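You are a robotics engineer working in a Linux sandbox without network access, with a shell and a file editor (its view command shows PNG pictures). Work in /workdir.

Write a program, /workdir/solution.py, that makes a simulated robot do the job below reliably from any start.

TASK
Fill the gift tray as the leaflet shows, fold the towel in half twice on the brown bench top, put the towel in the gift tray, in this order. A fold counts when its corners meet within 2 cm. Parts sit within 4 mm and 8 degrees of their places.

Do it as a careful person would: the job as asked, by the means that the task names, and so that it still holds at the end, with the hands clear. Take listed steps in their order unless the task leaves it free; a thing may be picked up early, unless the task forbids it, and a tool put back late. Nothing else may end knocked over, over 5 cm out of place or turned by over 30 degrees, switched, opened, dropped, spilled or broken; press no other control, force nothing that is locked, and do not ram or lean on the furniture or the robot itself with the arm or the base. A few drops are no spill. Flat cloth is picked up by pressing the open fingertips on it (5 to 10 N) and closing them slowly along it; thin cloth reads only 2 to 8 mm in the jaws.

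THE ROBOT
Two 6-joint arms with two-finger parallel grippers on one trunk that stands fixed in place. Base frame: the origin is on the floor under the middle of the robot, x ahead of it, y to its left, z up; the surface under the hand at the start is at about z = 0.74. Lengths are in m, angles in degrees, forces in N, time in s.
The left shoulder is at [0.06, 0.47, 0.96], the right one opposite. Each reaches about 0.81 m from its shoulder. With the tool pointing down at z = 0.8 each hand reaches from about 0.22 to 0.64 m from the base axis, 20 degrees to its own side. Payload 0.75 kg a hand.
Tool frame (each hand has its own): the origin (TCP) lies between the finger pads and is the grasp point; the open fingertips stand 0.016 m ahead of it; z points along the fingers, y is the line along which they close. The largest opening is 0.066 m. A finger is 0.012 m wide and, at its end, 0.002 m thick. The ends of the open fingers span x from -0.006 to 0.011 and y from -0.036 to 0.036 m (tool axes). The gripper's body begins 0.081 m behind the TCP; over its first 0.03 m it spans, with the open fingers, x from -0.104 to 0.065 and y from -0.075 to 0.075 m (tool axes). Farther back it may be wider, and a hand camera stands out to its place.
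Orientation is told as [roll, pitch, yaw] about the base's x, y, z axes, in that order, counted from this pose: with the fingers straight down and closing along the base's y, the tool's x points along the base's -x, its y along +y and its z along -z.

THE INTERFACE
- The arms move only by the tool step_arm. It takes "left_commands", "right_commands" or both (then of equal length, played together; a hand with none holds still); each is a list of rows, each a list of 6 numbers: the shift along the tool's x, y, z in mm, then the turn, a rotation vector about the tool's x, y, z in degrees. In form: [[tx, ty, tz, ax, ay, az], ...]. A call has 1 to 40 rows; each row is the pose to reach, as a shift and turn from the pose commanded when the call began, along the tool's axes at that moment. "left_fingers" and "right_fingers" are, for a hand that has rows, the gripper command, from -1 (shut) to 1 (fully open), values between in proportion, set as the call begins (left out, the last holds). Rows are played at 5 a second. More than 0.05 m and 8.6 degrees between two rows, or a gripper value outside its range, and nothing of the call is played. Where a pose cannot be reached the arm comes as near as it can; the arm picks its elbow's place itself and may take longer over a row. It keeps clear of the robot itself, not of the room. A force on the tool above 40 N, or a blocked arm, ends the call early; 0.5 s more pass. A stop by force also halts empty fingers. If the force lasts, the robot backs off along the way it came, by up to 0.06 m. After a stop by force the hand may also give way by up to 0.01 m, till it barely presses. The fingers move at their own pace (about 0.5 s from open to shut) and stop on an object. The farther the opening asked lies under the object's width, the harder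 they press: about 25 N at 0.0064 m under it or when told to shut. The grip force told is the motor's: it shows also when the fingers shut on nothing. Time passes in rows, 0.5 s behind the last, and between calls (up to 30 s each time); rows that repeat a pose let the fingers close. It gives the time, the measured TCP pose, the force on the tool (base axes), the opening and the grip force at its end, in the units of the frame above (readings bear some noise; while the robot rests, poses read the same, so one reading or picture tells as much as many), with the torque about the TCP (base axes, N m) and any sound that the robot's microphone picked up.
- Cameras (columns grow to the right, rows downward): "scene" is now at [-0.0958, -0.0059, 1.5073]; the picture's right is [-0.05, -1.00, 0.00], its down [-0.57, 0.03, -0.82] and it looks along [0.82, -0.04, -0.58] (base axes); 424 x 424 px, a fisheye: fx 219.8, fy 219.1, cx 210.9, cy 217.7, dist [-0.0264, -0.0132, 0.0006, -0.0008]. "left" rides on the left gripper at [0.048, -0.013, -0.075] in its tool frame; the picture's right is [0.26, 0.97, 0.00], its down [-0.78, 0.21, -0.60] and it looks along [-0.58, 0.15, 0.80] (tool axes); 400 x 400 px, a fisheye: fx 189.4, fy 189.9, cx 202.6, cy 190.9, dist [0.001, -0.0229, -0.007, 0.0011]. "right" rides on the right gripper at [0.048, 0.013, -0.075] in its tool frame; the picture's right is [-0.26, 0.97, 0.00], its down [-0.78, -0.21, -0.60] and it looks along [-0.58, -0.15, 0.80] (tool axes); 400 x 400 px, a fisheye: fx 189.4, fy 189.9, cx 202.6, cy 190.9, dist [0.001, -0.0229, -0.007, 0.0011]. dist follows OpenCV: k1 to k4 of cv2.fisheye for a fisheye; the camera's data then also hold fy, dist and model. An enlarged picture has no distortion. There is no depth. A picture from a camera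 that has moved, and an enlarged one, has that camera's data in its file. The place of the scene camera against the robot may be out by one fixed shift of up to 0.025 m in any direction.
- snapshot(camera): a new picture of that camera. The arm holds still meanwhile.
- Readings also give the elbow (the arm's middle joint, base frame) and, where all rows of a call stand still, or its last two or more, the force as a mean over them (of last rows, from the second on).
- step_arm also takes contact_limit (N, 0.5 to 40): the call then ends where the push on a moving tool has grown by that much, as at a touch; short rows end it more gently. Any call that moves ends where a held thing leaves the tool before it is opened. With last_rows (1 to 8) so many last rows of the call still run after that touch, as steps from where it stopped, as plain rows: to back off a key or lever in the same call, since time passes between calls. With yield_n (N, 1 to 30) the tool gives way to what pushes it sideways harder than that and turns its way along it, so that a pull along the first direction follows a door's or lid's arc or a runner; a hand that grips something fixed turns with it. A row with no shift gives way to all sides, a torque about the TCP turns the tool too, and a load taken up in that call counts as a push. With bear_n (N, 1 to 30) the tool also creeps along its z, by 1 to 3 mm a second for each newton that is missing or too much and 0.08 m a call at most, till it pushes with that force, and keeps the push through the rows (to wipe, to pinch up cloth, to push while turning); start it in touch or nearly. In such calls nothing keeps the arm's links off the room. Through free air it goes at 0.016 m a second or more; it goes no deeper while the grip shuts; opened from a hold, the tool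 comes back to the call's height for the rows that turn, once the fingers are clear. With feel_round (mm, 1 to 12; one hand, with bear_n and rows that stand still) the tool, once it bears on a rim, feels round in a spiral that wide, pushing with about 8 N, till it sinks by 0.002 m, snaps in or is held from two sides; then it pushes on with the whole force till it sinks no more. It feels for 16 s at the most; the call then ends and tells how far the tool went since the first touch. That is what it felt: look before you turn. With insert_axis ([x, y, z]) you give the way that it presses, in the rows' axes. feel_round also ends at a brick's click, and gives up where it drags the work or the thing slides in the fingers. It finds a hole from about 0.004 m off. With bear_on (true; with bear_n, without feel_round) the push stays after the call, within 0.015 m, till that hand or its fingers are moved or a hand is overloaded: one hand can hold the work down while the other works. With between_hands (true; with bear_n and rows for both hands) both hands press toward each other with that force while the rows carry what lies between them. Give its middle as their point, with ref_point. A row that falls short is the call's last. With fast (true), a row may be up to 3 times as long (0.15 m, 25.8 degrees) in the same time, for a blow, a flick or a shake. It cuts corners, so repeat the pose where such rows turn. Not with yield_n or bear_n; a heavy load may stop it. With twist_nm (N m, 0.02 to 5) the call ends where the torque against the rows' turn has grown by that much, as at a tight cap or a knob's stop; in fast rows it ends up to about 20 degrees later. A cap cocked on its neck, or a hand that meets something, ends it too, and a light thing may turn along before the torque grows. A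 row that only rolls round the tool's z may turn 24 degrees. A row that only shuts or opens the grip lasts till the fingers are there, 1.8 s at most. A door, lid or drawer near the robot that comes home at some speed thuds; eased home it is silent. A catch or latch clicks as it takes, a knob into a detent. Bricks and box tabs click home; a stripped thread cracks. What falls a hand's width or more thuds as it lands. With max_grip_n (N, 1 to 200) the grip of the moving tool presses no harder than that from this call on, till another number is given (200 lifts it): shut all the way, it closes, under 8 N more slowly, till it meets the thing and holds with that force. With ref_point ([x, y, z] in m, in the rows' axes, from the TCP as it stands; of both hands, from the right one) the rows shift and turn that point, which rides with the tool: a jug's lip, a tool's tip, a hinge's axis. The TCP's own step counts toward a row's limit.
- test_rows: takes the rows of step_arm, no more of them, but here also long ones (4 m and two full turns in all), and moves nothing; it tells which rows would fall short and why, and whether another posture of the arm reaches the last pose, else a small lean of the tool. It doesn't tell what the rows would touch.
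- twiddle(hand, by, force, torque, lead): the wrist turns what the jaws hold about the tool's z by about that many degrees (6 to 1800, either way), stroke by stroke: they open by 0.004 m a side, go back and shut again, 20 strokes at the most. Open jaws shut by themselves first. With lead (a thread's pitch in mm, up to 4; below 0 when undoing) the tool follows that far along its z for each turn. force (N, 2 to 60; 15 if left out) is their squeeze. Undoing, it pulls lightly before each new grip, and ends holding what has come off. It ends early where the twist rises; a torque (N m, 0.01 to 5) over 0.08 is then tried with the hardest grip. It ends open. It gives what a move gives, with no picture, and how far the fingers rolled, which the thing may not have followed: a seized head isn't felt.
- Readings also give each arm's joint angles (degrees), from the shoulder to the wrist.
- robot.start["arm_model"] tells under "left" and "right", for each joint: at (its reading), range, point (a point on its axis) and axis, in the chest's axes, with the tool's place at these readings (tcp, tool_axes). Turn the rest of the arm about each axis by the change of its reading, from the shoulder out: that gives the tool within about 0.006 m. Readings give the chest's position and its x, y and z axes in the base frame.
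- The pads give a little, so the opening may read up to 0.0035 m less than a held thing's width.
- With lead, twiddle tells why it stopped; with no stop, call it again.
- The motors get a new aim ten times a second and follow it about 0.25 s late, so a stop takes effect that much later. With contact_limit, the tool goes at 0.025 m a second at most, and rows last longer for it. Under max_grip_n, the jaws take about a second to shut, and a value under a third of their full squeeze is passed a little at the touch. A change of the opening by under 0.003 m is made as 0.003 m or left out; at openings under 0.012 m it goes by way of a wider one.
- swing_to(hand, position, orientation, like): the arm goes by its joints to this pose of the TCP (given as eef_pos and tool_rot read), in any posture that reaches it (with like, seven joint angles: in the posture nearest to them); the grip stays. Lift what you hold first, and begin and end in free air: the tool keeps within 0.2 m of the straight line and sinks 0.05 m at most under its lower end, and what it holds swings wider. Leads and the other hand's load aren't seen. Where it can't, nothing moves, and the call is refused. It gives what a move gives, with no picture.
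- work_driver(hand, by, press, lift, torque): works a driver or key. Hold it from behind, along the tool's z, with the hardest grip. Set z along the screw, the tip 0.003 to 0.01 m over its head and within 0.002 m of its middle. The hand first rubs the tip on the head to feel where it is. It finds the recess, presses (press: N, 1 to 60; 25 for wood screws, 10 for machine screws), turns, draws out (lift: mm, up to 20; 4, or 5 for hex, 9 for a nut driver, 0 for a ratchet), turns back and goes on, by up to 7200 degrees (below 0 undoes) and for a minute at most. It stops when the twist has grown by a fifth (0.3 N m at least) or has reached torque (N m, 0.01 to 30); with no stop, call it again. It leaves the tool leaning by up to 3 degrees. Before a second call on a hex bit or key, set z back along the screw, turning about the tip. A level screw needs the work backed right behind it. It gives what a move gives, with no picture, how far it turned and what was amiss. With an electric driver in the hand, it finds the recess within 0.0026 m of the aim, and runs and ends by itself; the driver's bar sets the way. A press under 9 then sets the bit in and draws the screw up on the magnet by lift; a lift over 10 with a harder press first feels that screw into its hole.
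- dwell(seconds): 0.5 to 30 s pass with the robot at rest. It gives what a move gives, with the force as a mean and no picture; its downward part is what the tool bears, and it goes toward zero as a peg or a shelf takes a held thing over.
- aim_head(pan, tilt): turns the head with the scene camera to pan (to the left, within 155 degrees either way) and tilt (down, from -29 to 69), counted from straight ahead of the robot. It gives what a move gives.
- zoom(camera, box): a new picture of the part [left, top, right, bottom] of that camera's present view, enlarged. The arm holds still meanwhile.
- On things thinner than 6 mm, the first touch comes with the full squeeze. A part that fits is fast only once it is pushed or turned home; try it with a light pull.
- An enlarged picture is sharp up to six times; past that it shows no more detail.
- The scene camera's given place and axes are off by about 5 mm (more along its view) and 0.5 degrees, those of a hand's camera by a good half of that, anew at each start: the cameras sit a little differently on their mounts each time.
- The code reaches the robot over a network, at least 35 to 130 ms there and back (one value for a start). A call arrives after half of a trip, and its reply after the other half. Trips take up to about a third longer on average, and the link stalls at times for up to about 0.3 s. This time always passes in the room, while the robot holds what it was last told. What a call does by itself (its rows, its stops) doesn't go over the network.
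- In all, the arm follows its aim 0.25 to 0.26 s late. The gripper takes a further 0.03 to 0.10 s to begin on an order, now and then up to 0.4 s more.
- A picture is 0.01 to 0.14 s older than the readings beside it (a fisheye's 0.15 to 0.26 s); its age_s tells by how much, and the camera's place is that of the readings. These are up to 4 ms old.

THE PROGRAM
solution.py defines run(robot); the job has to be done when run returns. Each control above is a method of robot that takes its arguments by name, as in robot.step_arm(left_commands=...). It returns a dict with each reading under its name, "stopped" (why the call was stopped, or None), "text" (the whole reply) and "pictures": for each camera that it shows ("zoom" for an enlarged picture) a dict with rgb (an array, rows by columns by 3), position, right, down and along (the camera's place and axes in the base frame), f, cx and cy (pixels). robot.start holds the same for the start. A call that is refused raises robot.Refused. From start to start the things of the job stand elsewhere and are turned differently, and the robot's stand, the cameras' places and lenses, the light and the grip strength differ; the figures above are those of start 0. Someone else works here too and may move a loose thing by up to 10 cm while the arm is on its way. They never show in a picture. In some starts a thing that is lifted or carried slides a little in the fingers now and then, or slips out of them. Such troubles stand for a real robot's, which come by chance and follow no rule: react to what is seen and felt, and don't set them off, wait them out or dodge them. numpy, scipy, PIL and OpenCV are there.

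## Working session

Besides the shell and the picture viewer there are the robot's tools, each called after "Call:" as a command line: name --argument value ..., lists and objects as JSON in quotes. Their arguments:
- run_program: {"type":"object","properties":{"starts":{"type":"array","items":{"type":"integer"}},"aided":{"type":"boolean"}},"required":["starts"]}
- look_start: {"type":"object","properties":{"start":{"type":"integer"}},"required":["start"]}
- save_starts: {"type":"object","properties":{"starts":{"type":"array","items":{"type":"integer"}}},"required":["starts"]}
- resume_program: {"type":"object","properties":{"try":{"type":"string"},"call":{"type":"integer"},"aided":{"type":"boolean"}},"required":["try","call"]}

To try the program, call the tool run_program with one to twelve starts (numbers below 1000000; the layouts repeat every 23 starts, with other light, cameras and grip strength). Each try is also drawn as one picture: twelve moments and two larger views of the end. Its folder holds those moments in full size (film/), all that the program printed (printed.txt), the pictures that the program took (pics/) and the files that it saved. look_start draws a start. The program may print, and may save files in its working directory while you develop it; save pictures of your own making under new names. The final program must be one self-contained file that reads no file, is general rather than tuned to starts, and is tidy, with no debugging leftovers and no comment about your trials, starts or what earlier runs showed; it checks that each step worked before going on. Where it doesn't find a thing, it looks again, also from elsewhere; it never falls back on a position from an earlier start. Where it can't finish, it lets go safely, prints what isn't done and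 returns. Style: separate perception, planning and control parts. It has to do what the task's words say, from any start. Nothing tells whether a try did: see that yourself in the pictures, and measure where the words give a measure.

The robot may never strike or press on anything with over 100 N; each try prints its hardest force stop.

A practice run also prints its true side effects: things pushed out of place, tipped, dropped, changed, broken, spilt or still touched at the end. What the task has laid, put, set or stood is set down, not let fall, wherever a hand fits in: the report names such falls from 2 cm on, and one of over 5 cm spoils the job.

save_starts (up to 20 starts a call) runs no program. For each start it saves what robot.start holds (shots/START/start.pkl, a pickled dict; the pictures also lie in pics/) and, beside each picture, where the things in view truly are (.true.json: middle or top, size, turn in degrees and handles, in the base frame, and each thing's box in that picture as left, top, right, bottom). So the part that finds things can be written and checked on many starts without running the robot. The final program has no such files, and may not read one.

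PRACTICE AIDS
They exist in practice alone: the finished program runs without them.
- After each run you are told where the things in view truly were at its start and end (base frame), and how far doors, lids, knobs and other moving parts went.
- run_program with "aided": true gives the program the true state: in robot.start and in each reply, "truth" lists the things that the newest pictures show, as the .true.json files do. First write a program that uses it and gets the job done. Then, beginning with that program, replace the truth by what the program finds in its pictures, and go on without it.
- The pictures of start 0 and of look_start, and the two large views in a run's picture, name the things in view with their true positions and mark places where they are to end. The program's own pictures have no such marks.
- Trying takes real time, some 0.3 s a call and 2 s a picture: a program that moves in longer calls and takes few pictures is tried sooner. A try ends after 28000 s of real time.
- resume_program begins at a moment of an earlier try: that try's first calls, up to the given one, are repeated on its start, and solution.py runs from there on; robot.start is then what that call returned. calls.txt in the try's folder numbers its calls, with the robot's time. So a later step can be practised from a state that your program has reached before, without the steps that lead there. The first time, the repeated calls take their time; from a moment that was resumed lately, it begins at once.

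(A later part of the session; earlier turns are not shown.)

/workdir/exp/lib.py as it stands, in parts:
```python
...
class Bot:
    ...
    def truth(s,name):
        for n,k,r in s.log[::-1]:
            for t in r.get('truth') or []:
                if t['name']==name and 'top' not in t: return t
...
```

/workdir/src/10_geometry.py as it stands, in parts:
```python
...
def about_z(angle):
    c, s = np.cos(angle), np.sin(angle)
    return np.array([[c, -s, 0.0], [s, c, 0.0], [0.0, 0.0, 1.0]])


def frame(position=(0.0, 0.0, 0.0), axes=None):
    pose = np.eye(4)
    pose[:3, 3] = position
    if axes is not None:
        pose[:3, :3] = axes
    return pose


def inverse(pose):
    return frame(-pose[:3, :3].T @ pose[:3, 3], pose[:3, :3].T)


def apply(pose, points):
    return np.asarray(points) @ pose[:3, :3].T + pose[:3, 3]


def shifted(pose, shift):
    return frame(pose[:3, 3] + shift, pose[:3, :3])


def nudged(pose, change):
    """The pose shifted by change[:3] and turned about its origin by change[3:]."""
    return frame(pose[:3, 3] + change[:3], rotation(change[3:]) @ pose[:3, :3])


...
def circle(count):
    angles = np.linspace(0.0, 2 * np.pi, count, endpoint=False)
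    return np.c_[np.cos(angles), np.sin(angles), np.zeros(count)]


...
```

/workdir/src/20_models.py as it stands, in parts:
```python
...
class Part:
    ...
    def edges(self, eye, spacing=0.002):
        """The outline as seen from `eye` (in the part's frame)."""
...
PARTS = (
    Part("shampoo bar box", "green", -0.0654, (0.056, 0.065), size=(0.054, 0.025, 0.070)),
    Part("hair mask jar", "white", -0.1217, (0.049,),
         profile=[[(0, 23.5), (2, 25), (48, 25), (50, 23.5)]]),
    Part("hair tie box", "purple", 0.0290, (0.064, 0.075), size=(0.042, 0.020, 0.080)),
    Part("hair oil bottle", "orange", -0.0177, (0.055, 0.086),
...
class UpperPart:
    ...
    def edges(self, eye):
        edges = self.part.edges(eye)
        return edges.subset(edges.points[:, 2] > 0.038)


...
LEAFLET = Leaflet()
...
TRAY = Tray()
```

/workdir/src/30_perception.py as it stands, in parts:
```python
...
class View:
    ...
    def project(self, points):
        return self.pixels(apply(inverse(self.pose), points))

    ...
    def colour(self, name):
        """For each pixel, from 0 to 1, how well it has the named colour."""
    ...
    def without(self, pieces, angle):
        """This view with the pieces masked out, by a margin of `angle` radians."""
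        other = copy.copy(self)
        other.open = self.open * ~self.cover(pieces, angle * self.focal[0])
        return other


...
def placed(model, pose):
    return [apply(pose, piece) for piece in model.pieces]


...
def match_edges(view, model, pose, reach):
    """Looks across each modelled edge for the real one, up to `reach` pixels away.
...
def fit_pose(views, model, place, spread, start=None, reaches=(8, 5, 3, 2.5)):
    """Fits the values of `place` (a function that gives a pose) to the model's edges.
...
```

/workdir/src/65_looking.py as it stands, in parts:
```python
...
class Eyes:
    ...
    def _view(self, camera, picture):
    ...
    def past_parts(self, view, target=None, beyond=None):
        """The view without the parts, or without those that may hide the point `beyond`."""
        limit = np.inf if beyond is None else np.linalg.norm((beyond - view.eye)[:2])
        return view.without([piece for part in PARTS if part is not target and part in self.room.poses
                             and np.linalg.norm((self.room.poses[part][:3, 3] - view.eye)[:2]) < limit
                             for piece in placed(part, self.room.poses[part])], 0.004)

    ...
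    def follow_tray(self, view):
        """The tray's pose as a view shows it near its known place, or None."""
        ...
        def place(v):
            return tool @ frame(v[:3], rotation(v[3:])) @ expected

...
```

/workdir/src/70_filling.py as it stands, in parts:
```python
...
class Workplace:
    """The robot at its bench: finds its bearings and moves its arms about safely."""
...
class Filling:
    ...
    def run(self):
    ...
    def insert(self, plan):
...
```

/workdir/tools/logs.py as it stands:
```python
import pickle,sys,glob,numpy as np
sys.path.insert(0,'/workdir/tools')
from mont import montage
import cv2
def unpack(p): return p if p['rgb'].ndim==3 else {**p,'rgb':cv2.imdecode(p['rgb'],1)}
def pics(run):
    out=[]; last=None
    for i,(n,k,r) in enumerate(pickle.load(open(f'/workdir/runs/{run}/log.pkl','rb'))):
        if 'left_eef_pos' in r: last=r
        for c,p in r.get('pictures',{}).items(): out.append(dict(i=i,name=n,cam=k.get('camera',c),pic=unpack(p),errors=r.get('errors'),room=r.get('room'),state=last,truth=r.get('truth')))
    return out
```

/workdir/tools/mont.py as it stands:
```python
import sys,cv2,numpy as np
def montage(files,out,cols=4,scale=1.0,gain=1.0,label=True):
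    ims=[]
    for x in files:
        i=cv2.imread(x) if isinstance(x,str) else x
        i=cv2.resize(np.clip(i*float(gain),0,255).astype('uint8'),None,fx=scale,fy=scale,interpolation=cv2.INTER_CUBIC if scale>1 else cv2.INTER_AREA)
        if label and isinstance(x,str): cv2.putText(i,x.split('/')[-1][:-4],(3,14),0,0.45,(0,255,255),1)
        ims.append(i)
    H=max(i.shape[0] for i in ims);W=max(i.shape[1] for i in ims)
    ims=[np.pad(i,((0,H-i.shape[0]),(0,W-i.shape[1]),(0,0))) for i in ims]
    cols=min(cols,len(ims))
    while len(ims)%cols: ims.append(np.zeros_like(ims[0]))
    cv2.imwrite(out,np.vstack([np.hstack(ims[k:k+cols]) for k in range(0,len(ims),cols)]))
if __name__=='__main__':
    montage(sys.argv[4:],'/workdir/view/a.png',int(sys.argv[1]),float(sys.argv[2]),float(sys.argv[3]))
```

Call:
run_program --starts '[2,3]' --aided true

```text
start 2: the program ran to its end; ended at 160 s after 82 calls; force stops 0; side effects: gift jar is still touched; picture: runs/008_start2/film.png
truly, at the start (base frame, m): gift tray middle [0.449, -0.286, 0.76], turned 91.0 degrees; hair mask jar middle [0.4, -0.053, 0.765], turned 105.0 degrees; shampoo bar box middle [0.33, -0.08, 0.775], turned -94.0 degrees; hair oil bottle middle [0.508, -0.047, 0.785], turned -54.0 degrees; hair tie box middle [0.509, 0.024, 0.78], turned 73.0 degrees; hair mist bottle middle [0.579, -0.033, 0.789], turned -60.0 degrees; conditioner bottle middle [0.283, 0.023, 0.799], turned -172.0 degrees; towel middle [0.404, 0.303, 0.757], its own corners [[0.321, 0.422, 0.743], [0.415, 0.323, 0.743], [0.549, 0.191, 0.743], [0.3, 0.17, 0.743]], 36% lying open; brown bench top top [0.605, 0.02, 0.74], turned -90.0 degrees; gift tray top [0.449, -0.253, 0.744], turned 91.0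 degrees
truly, at the end (base frame, m): gift tray middle [0.449, -0.286, 0.76], turned 90.0 degrees; hair mask jar middle [0.566, -0.372, 0.799], turned 91.0 degrees; shampoo bar box middle [0.515, -0.374, 0.779], turned -88.0 degrees; hair oil bottle middle [0.508, -0.047, 0.785], turned -54.0 degrees; hair tie box middle [0.509, 0.024, 0.78], turned 73.0 degrees; hair mist bottle middle [0.579, -0.033, 0.789], turned -60.0 degrees; conditioner bottle middle [0.283, 0.023, 0.799], turned -172.0 degrees; towel middle [0.404, 0.303, 0.757], its own corners [[0.321, 0.422, 0.743], [0.415, 0.323, 0.743], [0.549, 0.191, 0.743], [0.3, 0.17, 0.743]], 36% lying open; brown bench top top [0.605, 0.02, 0.74], turned -90.0 degrees; gift tray top [0.448, -0.253, 0.744], turned 90.0 degrees; gift set leaflet middle [0.753, -0.242, 0.873], turned -85.0 degrees
  0.9 31. ] 0.0 tilt 1
[51 115s] held shampoo bar box 79 85 [-0.  -0.2 -0.  -1.5  3.7  9.5]
[51 115s]    truth-est shampoo bar box [-0.3  2.   2.3] 1.2 tilt 1
[51 115s] tray 215 247 [-0.3  0.1 -0.5  0.8 -2.1  1.4]
[51 115s] offset [ -0.2   0.8 -30.2   7.5   0.2  14.3]
[51 115s]    true in seat shampoo bar box [-2.1  2.  32. ] 0.0 tilt 1
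[52 116s] short [ 0.7  0.2  2.7  3.9 -2.3 -1.9] [2.1, 1.1, 5.0]
[53 118s] short [ 0.7  0.7  3.4  5.5 -5.6 -3. ] [2.9, 0.3, 4.5]
[53 118s]    true in seat shampoo bar box [ 0.  -0.6  6. ] 2.0 tilt 0
[56 122s] seated shampoo bar box 59 72 [ 0.1 -0.3 -2.9 -4.6 -0.4 10.4]
[56 122s]    true in seat shampoo bar box [ 0.  -0.6  0. ] 2.0 tilt 0
[57 122s] PLAN hair mask jar right True 0.4131 10.0
[59 128s] follow hair mask jar 127 127 [1.1 0.3 0. ]
[59 128s]    truth-est hair mask jar [-1.2  2.   0. ]  tilt 0
[62 132s] at grasp [  0.3   1.1   2.2   1.3 -12.3   9.4]
[65 137s] width 0.0486 0.05
[68 144s] held hair mask jar 66 92 [-0.4  0.1 -0.2  4.   3.4 -0. ]
[68 144s]    truth-est hair mask jar [0.9 3.8 0.6]  tilt 1
[68 144s] tray 67 105 [-0.  -0.4 -0.5  0.5  0.3 -4. ]
[74 151s] held hair mask jar 42 93 [ -0.2  -0.3   0.    1.5 -12.4  -0. ]
[74 151s]    truth-est hair mask jar [0.3 3.6 0.5]  tilt 1
[74 151s] tray 57 84 [ 0.1  0.3 -0.5 -0.   0.4 -1.6]
[74 151s] offset [ -2.   -1.1 -32.1  -6.7  15.   -4.9]
[74 151s]    true in seat hair mask jar [ 2.  -1.3 32. ]  tilt 1
[78 156s] held hair mask jar 43 92 [-2.1 -1.5  0.3  9.4 -0.4 -0. ]
[78 156s]    truth-est hair mask jar [-2.7  3.8  0.7]  tilt 0
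[78 156s] tray 59 91 [-0.6  0.1 -0.7  0.1  0.4 -0.7]
[78 156s] offset [ -3.3   0.6 -30.    8.2   4.8   7.2]
[78 156s]    true in seat hair mask jar [ 1.   0.7 30. ]  tilt 0
[82 160s] held hair mask jar 55 99 [   6.4    1.1   -0.    -1.1 -378.3   -0. ]
[82 160s]    truth-est hair mask jar [-5.9  0.8 -0.3]  tilt 0
[82 160s] tray 53 115 [-0.5 -0.2 -0.4 -0.1  0.2  0.9]
Setback: the gift tray is not where it was.
Traceback (most recent call last):
  File "solution.py", line 1775, in run
    _run(Logged(robot))
    ~~~~^^^^^^^^^^^^^^^
  File "solution.py", line 1691, in run
    Filling(place).run()
    ~~~~~~~~~~~~~~~~~~^^
  File "solution.py", line 1585, in run
    self.insert(plan)
    ~~~~~~~~~~~^^^^^^
  File "solution.py", line 1667, in insert
    tray = look()
  File "solution.py", line 1658, in look
    raise Setback("the gift tray is not where it was")
<run_path>.Setback: the gift tray is not where it was

[82 160s] real 292.1511 cpu 7.9199

start 3: the program ran to its end; ended at 120 s after 52 calls; force stops 0; side effects: gift rinse is still touched; picture: runs/008_start3/film.png
truly, at the start (base frame, m): gift tray middle [0.514, -0.3, 0.76], turned 5.0 degrees; hair mask jar middle [0.325, -0.06, 0.765], turned 24.0 degrees; shampoo bar box middle [0.459, 0.03, 0.775], turned 87.0 degrees; hair oil bottle middle [0.49, -0.068, 0.785], turned 140.0 degrees; hair tie box middle [0.415, -0.057, 0.78], turned -67.0 degrees; hair mist bottle middle [0.596, -0.05, 0.789], turned -71.0 degrees; conditioner bottle middle [0.604, 0.024, 0.799], turned 5.0 degrees; towel middle [0.453, 0.331, 0.757], its own corners [[0.343, 0.429, 0.743], [0.461, 0.357, 0.743], [0.618, 0.245, 0.743], [0.375, 0.184, 0.743]], 37% lying open; brown bench top top [0.655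, 0.07, 0.74], turned -90.0 degrees; gift tray top [0.547, -0.298, 0.744], turned 5.0 degrees
truly, at the end (base frame, m): gift tray middle [0.514, -0.3, 0.76], turned 5.0 degrees; hair mask jar middle [0.325, -0.06, 0.765], turned 24.0 degrees; shampoo bar box middle [0.459, 0.03, 0.775], turned 87.0 degrees; hair oil bottle middle [0.49, -0.068, 0.785], turned 140.0 degrees; hair tie box middle [0.415, -0.057, 0.78], turned -67.0 degrees; hair mist bottle middle [0.596, -0.05, 0.789], turned -71.0 degrees; conditioner bottle middle [0.226, 0.036, 0.768], turned -88.0 degrees; towel middle [0.453, 0.331, 0.757], its own corners [[0.343, 0.429, 0.743], [0.461, 0.357, 0.743], [0.618, 0.245, 0.743], [0.375, 0.184, 0.743]], 37% lying open; brown bench top top [0.655, 0.07, 0.74], turned -90.0 degrees; gift tray top [0.547, -0.298, 0.744], turned 5.0 degrees; wide lock lid middle [0.5, -0.845, 0.757], turned -99.0 degrees; sun fluid box middle [0.585, -0.77, 0.789], turned -75.0 degrees
.9, -0.4, -3.5, -2.9, -4.1]))
[19 41s] sight right (437, 533, array([ 2.2,  0.1,  1.8,  0.1,  7.5, -2.2]))
[23 56s] sight left (331, 382, array([ -2.4,  -4.1,   0.5,  -6.2, -22.6, -14.8]))
[25 60s] sight left (464, 520, array([-1. ,  0.6, -1.2, -3.7, -4.4,  4.7]))
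[27 66s] sight left (493, 606, array([-1.5, -1.4,  2.7,  7.4, -6.6,  0. ]))
[29 70s] sight left (509, 592, array([-0.6, -1.2,  1.7,  4.3,  0.7,  4.7]))
[32 79s] survey [4, 4] [-0.2  0.3  0.   0.   0.  -0.7]
[34 79s] found shampoo bar box 148 149 [458.8  31.7]
[34 79s] found hair mask jar 123 124 [324.3 -59.3]
[34 79s] found hair tie box 137 142 [414.3 -56.1]
[34 79s] found hair oil bottle 103 135 [489.6 -67.2]
[34 79s] found hair mist bottle 124 134 [595.8 -48.1]
[34 79s] found conditioner bottle 173 174 [603.3  26.2]
[34 79s] calib left [-0.4 -0.  -0.   1.2  1.   0.   2.2  0.3 -0.8  1.3 -1.  -0.4 -0.1 -0.   0. ]
[34 79s] calib right [-0.3 -0.3 -0.   1.3  1.3 -1.9  2.5 -1.  -0.4 -1.5  0.8 -0.1 -0.2 -0.1 -0. ]
[34 79s] calib scene [-18.5   4.4  13.4  -5.    1.7   0.2]
[34 79s] calib tray [-8.  -6.3  0.4]
[34 79s]    truth-est tray [-0.  -0.4  0. ] 0.3 tilt 0
[34 79s]    truth-est shampoo bar box [ 0.2 -1.7  0. ] -1.2 tilt 0
[34 79s]    truth-est hair mask jar [ 0.7 -0.7  0. ]  tilt 0
[34 79s]    truth-est hair tie box [ 0.7 -0.9  0. ] -5.1 tilt 0
[34 79s]    truth-est hair oil bottle [ 0.4 -0.8 -0.5]  tilt 0
[34 79s]    truth-est hair mist bottle [ 0.2 -1.9  0. ]  tilt 0
[34 79s]    truth-est conditioner bottle [ 0.7 -2.2  0. ]  tilt 0
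[35 79s] PLAN conditioner bottle left False 1.5602 40.0
[38 92s] follow conditioner bottle 134 174 [-0.7 -1.5 -0. ]
[38 92s]    truth-est conditioner bottle [ 1.4 -0.7  0. ]  tilt 0
[42 99s] at grasp [ 0.2 -0.1  0.6 -0.5 -3.3 -2.7]
[43 101s] width 0.0384 0.04
[46 110s] held conditioner bottle 111 137 [-1.9 -1.1 -1.9 -6.7 16.   0. ]
[52 120s] follow conditioner bottle 20 174 [-17.1   0.3  -0. ]
Setback: the conditioner bottle does not stand where it was put.
Traceback (most recent call last):
  File "solution.py", line 1775, in run
    _run(Logged(robot))
    ~~~~^^^^^^^^^^^^^^^
  File "solution.py", line 1691, in run
    Filling(place).run()
    ~~~~~~~~~~~~~~~~~~^^
  File "solution.py", line 1588, in run
    self.stand(plan)
    ~~~~~~~~~~^^^^^^
  File "solution.py", line 1634, in stand
    raise Setback(f"the {part.name} does not stand where it was put")
<run_path>.Setback: the conditioner bottle does not stand where it was put

[52 120s] real 204.6283 cpu 6.3556
```

View /workdir/runs/008_start3/film.png

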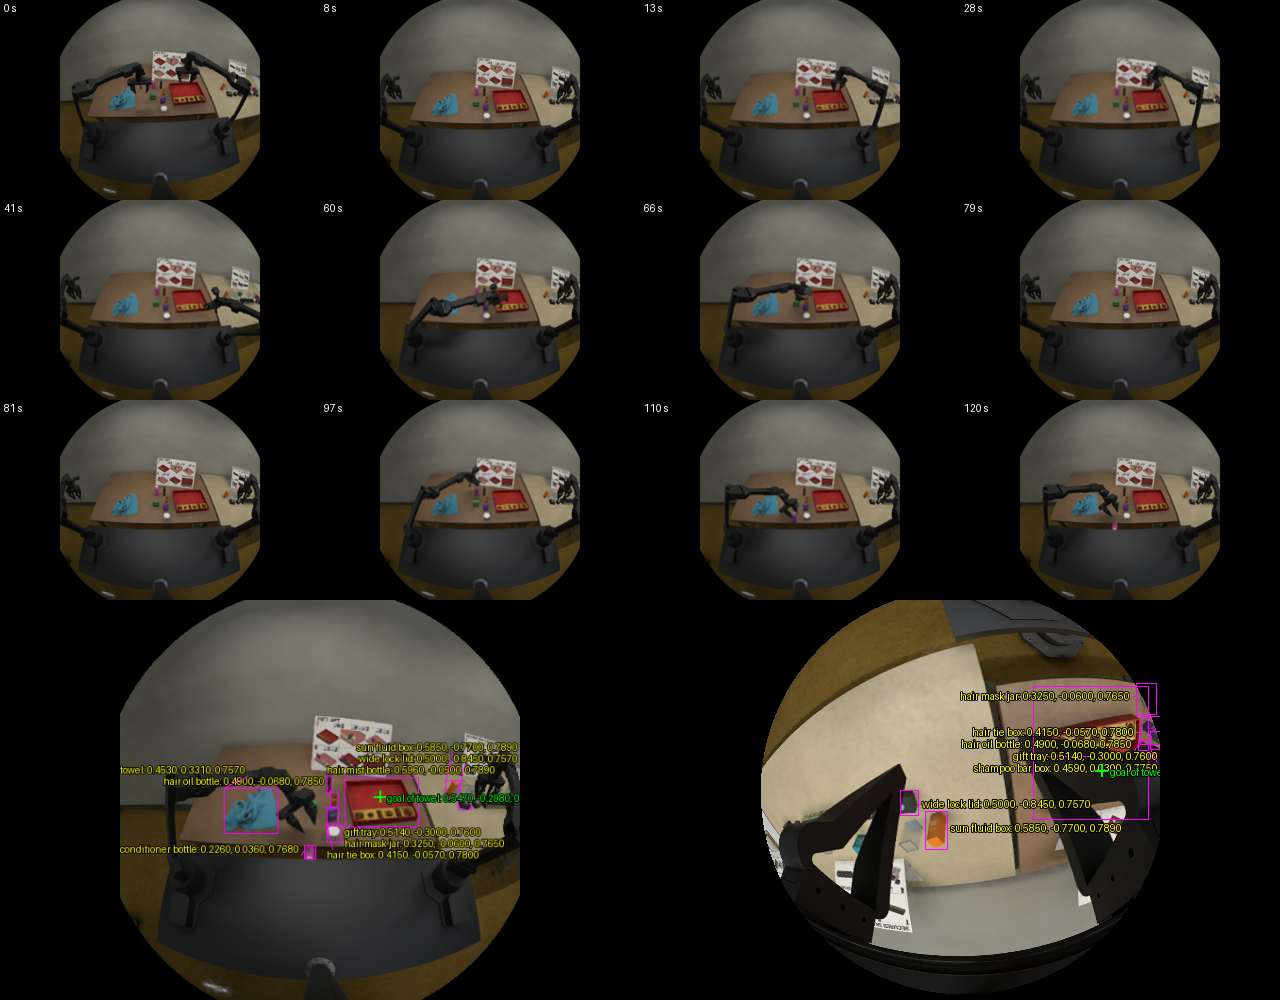

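```bash
cd /workdir && head -50 runs/008_start2/printed.txt; ls runs/008_start2/pics/*.png | tail -12; python3 tools/mont.py 4 1 1.6 $(ls runs/008_start2/pics/*right.png | tail -9) $(ls runs/008_start3/pics/*left.png | tail -3); sed -n 44,56p runs/008_start3/calls.txt | cut -c1-200
```

```text
[6 8s] found shampoo bar box 148 149 [320.5 -92.5]
[6 8s] found hair mask jar 114 127 [391.4 -65.1]
[6 8s] found hair tie box 142 142 [501.   11.9]
[6 8s] found hair oil bottle 133 135 [499.3 -59.4]
[6 8s] found hair mist bottle 108 134 [570.8 -45.7]
[6 8s] found conditioner bottle 155 162 [273.6  11.5]
[8 13s] sight right (523, 602, array([ 10.6,  11.3,  -1.5,  69.6,  30.7, -64.6]))
[10 18s] sight right (403, 492, array([-0.5,  1.4, -0.6,  0.5, -1.8,  3.6]))
[12 27s] sight right (464, 566, array([-0.9, -1.8,  0.5,  6.3, -0.3,  1.9]))
[14 33s] sight right (327, 399, array([ 1.6,  1.9, -2.6,  6.9, -0.9,  1.5]))
[16 38s] sight right (527, 572, array([ 2.3,  1.9,  2.8,  3.9,  8.1, -3.4]))
[20 54s] sight left (398, 552, array([  2.6,   0.3,  -2.1,   6.9, -17.2, -35.9]))
[22 58s] sight left (433, 543, array([ 0.4, -2.9, -2.3, -7.2, -5.3,  6.3]))
[24 65s] sight left (467, 655, array([-2. , -2.2,  2.4,  9.4, -6.5,  2.8]))
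[26 69s] sight left (384, 515, array([-1.7, -1.9,  1.6,  3.3,  0.8,  0.8]))
[29 79s] survey [5, 4] [-0.4  0.   0.   0.   0.   0.6]
[31 79s] found shampoo bar box 147 149 [329.2 -82.8]
[31 79s] found hair mask jar 112 127 [400.  -55.3]
[31 79s] found hair tie box 139 142 [509.7  21.6]
[31 79s] found hair oil bottle 135 135 [508.1 -49.7]
[31 79s] found hair mist bottle 111 134 [579.5 -36.1]
[31 79s] found conditioner bottle 157 162 [282.2  21.1]
[31 79s] calib left [-0.1  0.1  0.1 -0.  -0.2  2.1 -0.6 -0.2  0.9  0.4  0.5 -1.8 -0.2 -0.2 -0. ]
[31 79s] calib right [ 1.1  0.   0.3 -4.4 -0.1 -0.8 -0.2  1.3  0.9  2.   1.1 -3.4  0.1 -0.2 -0. ]
[31 79s] calib scene [ 7.1  9.   4.6 -0.3 -2.5 -0.1]
[31 79s] calib tray [14.4  5.3 -2.6]
[31 79s]    truth-est tray [0.3 3.  0. ] 0.6 tilt 0
[31 79s]    truth-est shampoo bar box [0.8 2.8 0. ] 2.5 tilt 0
[31 79s]    truth-est hair mask jar [-0.   2.3  0. ]  tilt 0
[31 79s]    truth-est hair tie box [-0.7  2.4  0. ] -1.1 tilt 0
[31 79s]    truth-est hair oil bottle [-0.1  2.7 -0.5]  tilt 0
[31 79s]    truth-est hair mist bottle [-0.5  3.1  0. ]  tilt 0
[31 79s]    truth-est conditioner bottle [0.8 1.9 0. ]  tilt 0
[32 79s] PLAN shampoo bar box right True 0.1951 0.0
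[34 90s] follow shampoo bar box 99 149 [ 1.5  0.8 30.4]
[34 90s]    truth-est shampoo bar box [-0.7  2.   0. ] 0.7 tilt 0
[35 92s] at grasp [-2.4  0.7  0.6  1.8  2.   9.6]
[39 98s] width 0.0241 0.025
[42 104s] held shampoo bar box 68 84 [-0.1 -0.5  3.1  5.9 -2.   1. ]
[42 104s]    truth-est shampoo bar box [-0.3  1.8  2.4] -0.0 tilt 0
[42 104s] tray 240 309 [-0.5 -0.3 -1.   0.9 -0.7  5. ]
[48 112s] held shampoo bar box 71 83 [-0.1 -0.4  0.2  0.7 -2.9 10.7]
[48 112s]    truth-est shampoo bar box [-0.4  1.4  2.1] 0.8 tilt 1
[48 112s] tray 222 264 [-0.2 -0.  -0.4  1.1 -1.8 -1.9]
[48 112s] offset [ -1.1  -1.5 -29.3  -6.3  -1.6   6.9]
[48 112s]    true in seat shampoo bar box [-1.1  0.9 31. ] 0.0 tilt 1
[51 115s] held shampoo bar box 79 85 [-0.  -0.2 -0.  -1.5  3.7  9.5]
[51 115s]    truth-est shampoo bar box [-0.3  2.   2.3] 1.2 tilt 1
[51 115s] tray 215 247 [-0.3  0.1 -0.5  0.8 -2.1  1.4]
[51 115s] offset [ -0.2   0.8 -30.2   7.5   0.2  14.3]
runs/008_start2/pics/041_scene.png
runs/008_start2/pics/044_right.png
runs/008_start2/pics/054_right.png
runs/008_start2/pics/061_right.png
runs/008_start2/pics/064_right.png
runs/008_start2/pics/070_right.png
runs/008_start2/pics/071_scene.png
runs/008_start2/pics/073_right.png
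runs/008_start2/pics/084_right.png
runs/008_start2/pics/091_right.png
runs/008_start2/pics/096_right.png
runs/008_start2/pics/100_right.png
44 103.0 s step_arm
45 110.2 s step_arm
46 110.3 s snapshot
47 112.1 s step_arm
48 113.6 s step_arm
49 115.0 s step_arm
50 117.5 s step_arm
51 119.7 s step_arm
52 119.8 s snapshot
```

View /workdir/view/a.png

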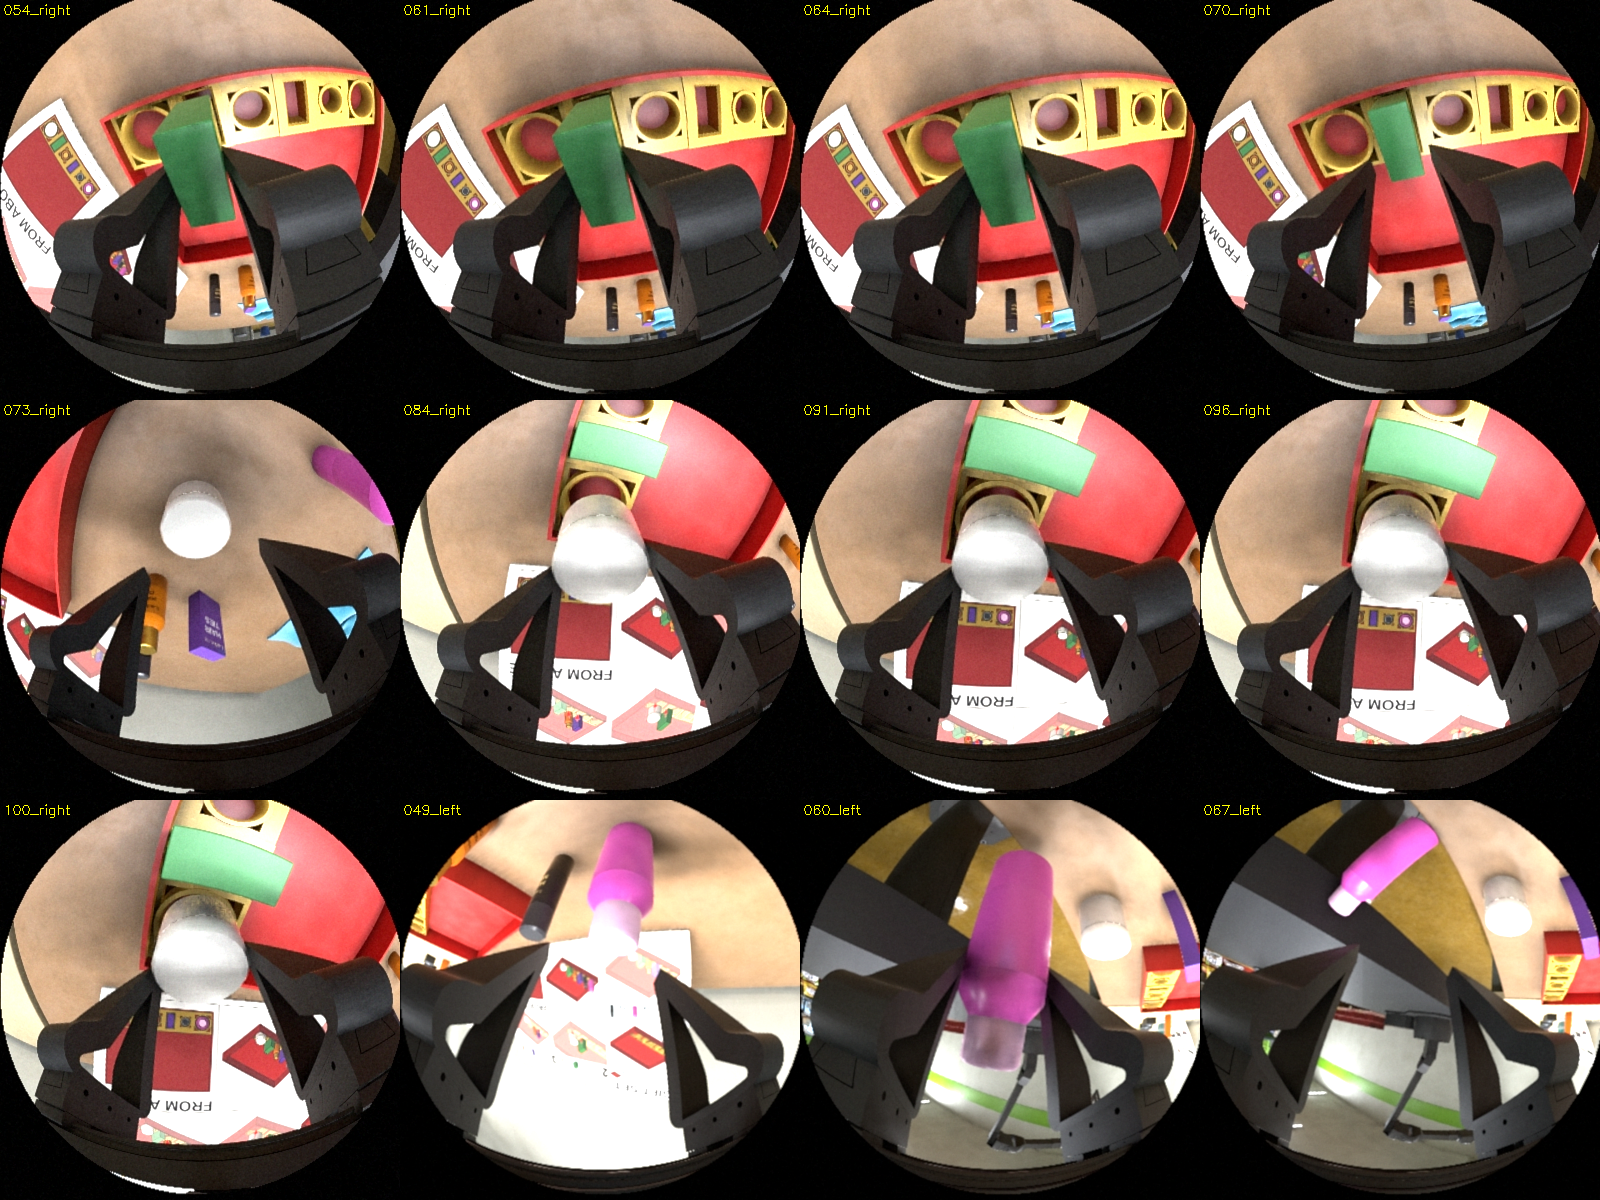

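```bash
cd /workdir && cat > tools/dev.py <<'E'
import glob,sys,pickle,time,json
sys.path.insert(0,'/workdir/tools')
exec(''.join(open(f).read() for f in sorted(glob.glob('/workdir/src/*.py'))))
from logs import pics
from mont import montage
np.set_printoptions(precision=2,suppress=True,linewidth=170)
NAMED={p.name:p for p in (*PARTS,LEAFLET)}; NAMED['tray']=TRAY
def true_pose(truth,name):
    for t in truth:
        if t['name']==name and 'centre' in t: return frame(t['centre'][:2]+[t['foot_top_z'][0]],about_z(np.radians(t['yaw'])))
def show(view,k=1.0,gain=110):
    im=np.clip(view.rgb[...,::-1]*gain*(0.5+0.5*view.open[...,None]),0,255).astype(np.uint8); return cv2.resize(im,None,fx=k,fy=k,interpolation=cv2.INTER_CUBIC)
def dot(im,u,k,col,r=14):
    if np.all(np.abs(u)<3000): cv2.circle(im,tuple((((np.asarray(u)+.5)*k-.5)*16).astype(int)),r,col,-1,cv2.LINE_AA,4)
def draw(view,items,k=1.0,im=None):
    if im is None: im=show(view,k)
    for model,pose in items:
        e=model.edges(apply(inverse(pose),view.eye)); sc=min(2,np.sqrt(view.focal[0]/190))
        for u in view.project(apply(pose,e.points)): dot(im,u,k,(255,0,255))
        P,px,n,_=match_edges(view,model,pose,2.5*sc); u=view.project(apply(pose,P)) if len(P) else []
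        for a,b,c in zip(u,px,n):
            dot(im,a,k,(0,255,0) if abs((a-b)@c)<.9*sc else (255,255,0))
    return im
class Replay:
    """Rebuilds the program's state at a picture of a logged run."""
    def __init__(s,run):
        s.P=pics(run); s.start={**s.P[0]['state'],'pictures':{p['cam']:p['pic'] for p in s.P[:3]}}; s.Refused=Exception; s.place=Workplace(s)
        s.bal={}
        for p in s.P[3:]:
            if p['name']=='snapshot' and p['cam'] not in s.bal: s.at(p['i']); s.bal[p['cam']]=s.place.eyes.balances[p['cam']]=s.view.balance
    def at(s,i):
        p=s.p=[p for p in s.P if p['i']==i][0]; pl=s.place
        pl.calibration.errors=p['errors']; pl.arms.readings=p['state']; pl.room.poses={NAMED[k]:v for k,v in p['room'].items() if k in NAMED}
        s.view=pl.eyes._view(p['cam'],p['pic']); s.truth={t['name']:t for t in p['truth'] or []}
        return s.view
    def true(s,part):
        t=s.truth[getattr(part,'name','gift tray')]; return frame(np.array(t['centre'])-part.middle,about_z(np.radians(t['yaw'])))
E
cat > /tmp/a.py <<'E'
exec(open('/workdir/tools/dev.py').read())
R=Replay('008_start2'); ims=[]
for i in (68,78,51):
    v=R.at(i); part=PARTS[1 if i>60 else 0]; pl=R.place
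    pose=shifted(R.true(part),[0,-.0025,0]); f=fit_pose([v],part,lambda x:nudged(pose,x),[.002,.002,.002,.02,.02,.02]); print(f.matched,f.expected,f.values*1000,v.balance)
    v2=pl.eyes.past_parts(v.without(placed(part,f.pose),0.02)); t=pl.eyes.follow_tray(v2)
    im=draw(v,[(part,f.pose)],3); draw(v2,[(TRAY,pl.room.poses[TRAY])],3,im); ims.append(im[:750,330:980])
    m=np.dstack([v.colour('white'),v.colour('yellow'),v.colour('red')])*255; ims.append(cv2.resize(m.astype(np.uint8),None,fx=3,fy=3)[:750,330:980])
montage(ims[::2]+ims[1::2],'view/a.png',3,.85)
E
python3 /tmp/a.py
```

```text
66 92 [-0.79 -1.61 -0.54  4.65 -2.78 -0.01] [119.33  99.02  81.18]
[-1 0s] tray 67 104 [-0.05 -0.36 -0.46  0.48  0.25 -4.  ]
43 91 [ 2.04 -1.63 -0.37 -3.2   5.7  -0.7 ] [110.98  92.09  75.5 ]
[-1 0s] tray 58 90 [-0.56  0.13 -0.69  0.14  0.43 -0.57]
78 84 [ 0.16 -0.43 -2.26 -3.09 -5.4  -0.54] [132.65 110.07  90.24]
[-1 0s] tray 214 244 [-0.25  0.12 -0.54  0.84 -2.09  1.35]
```

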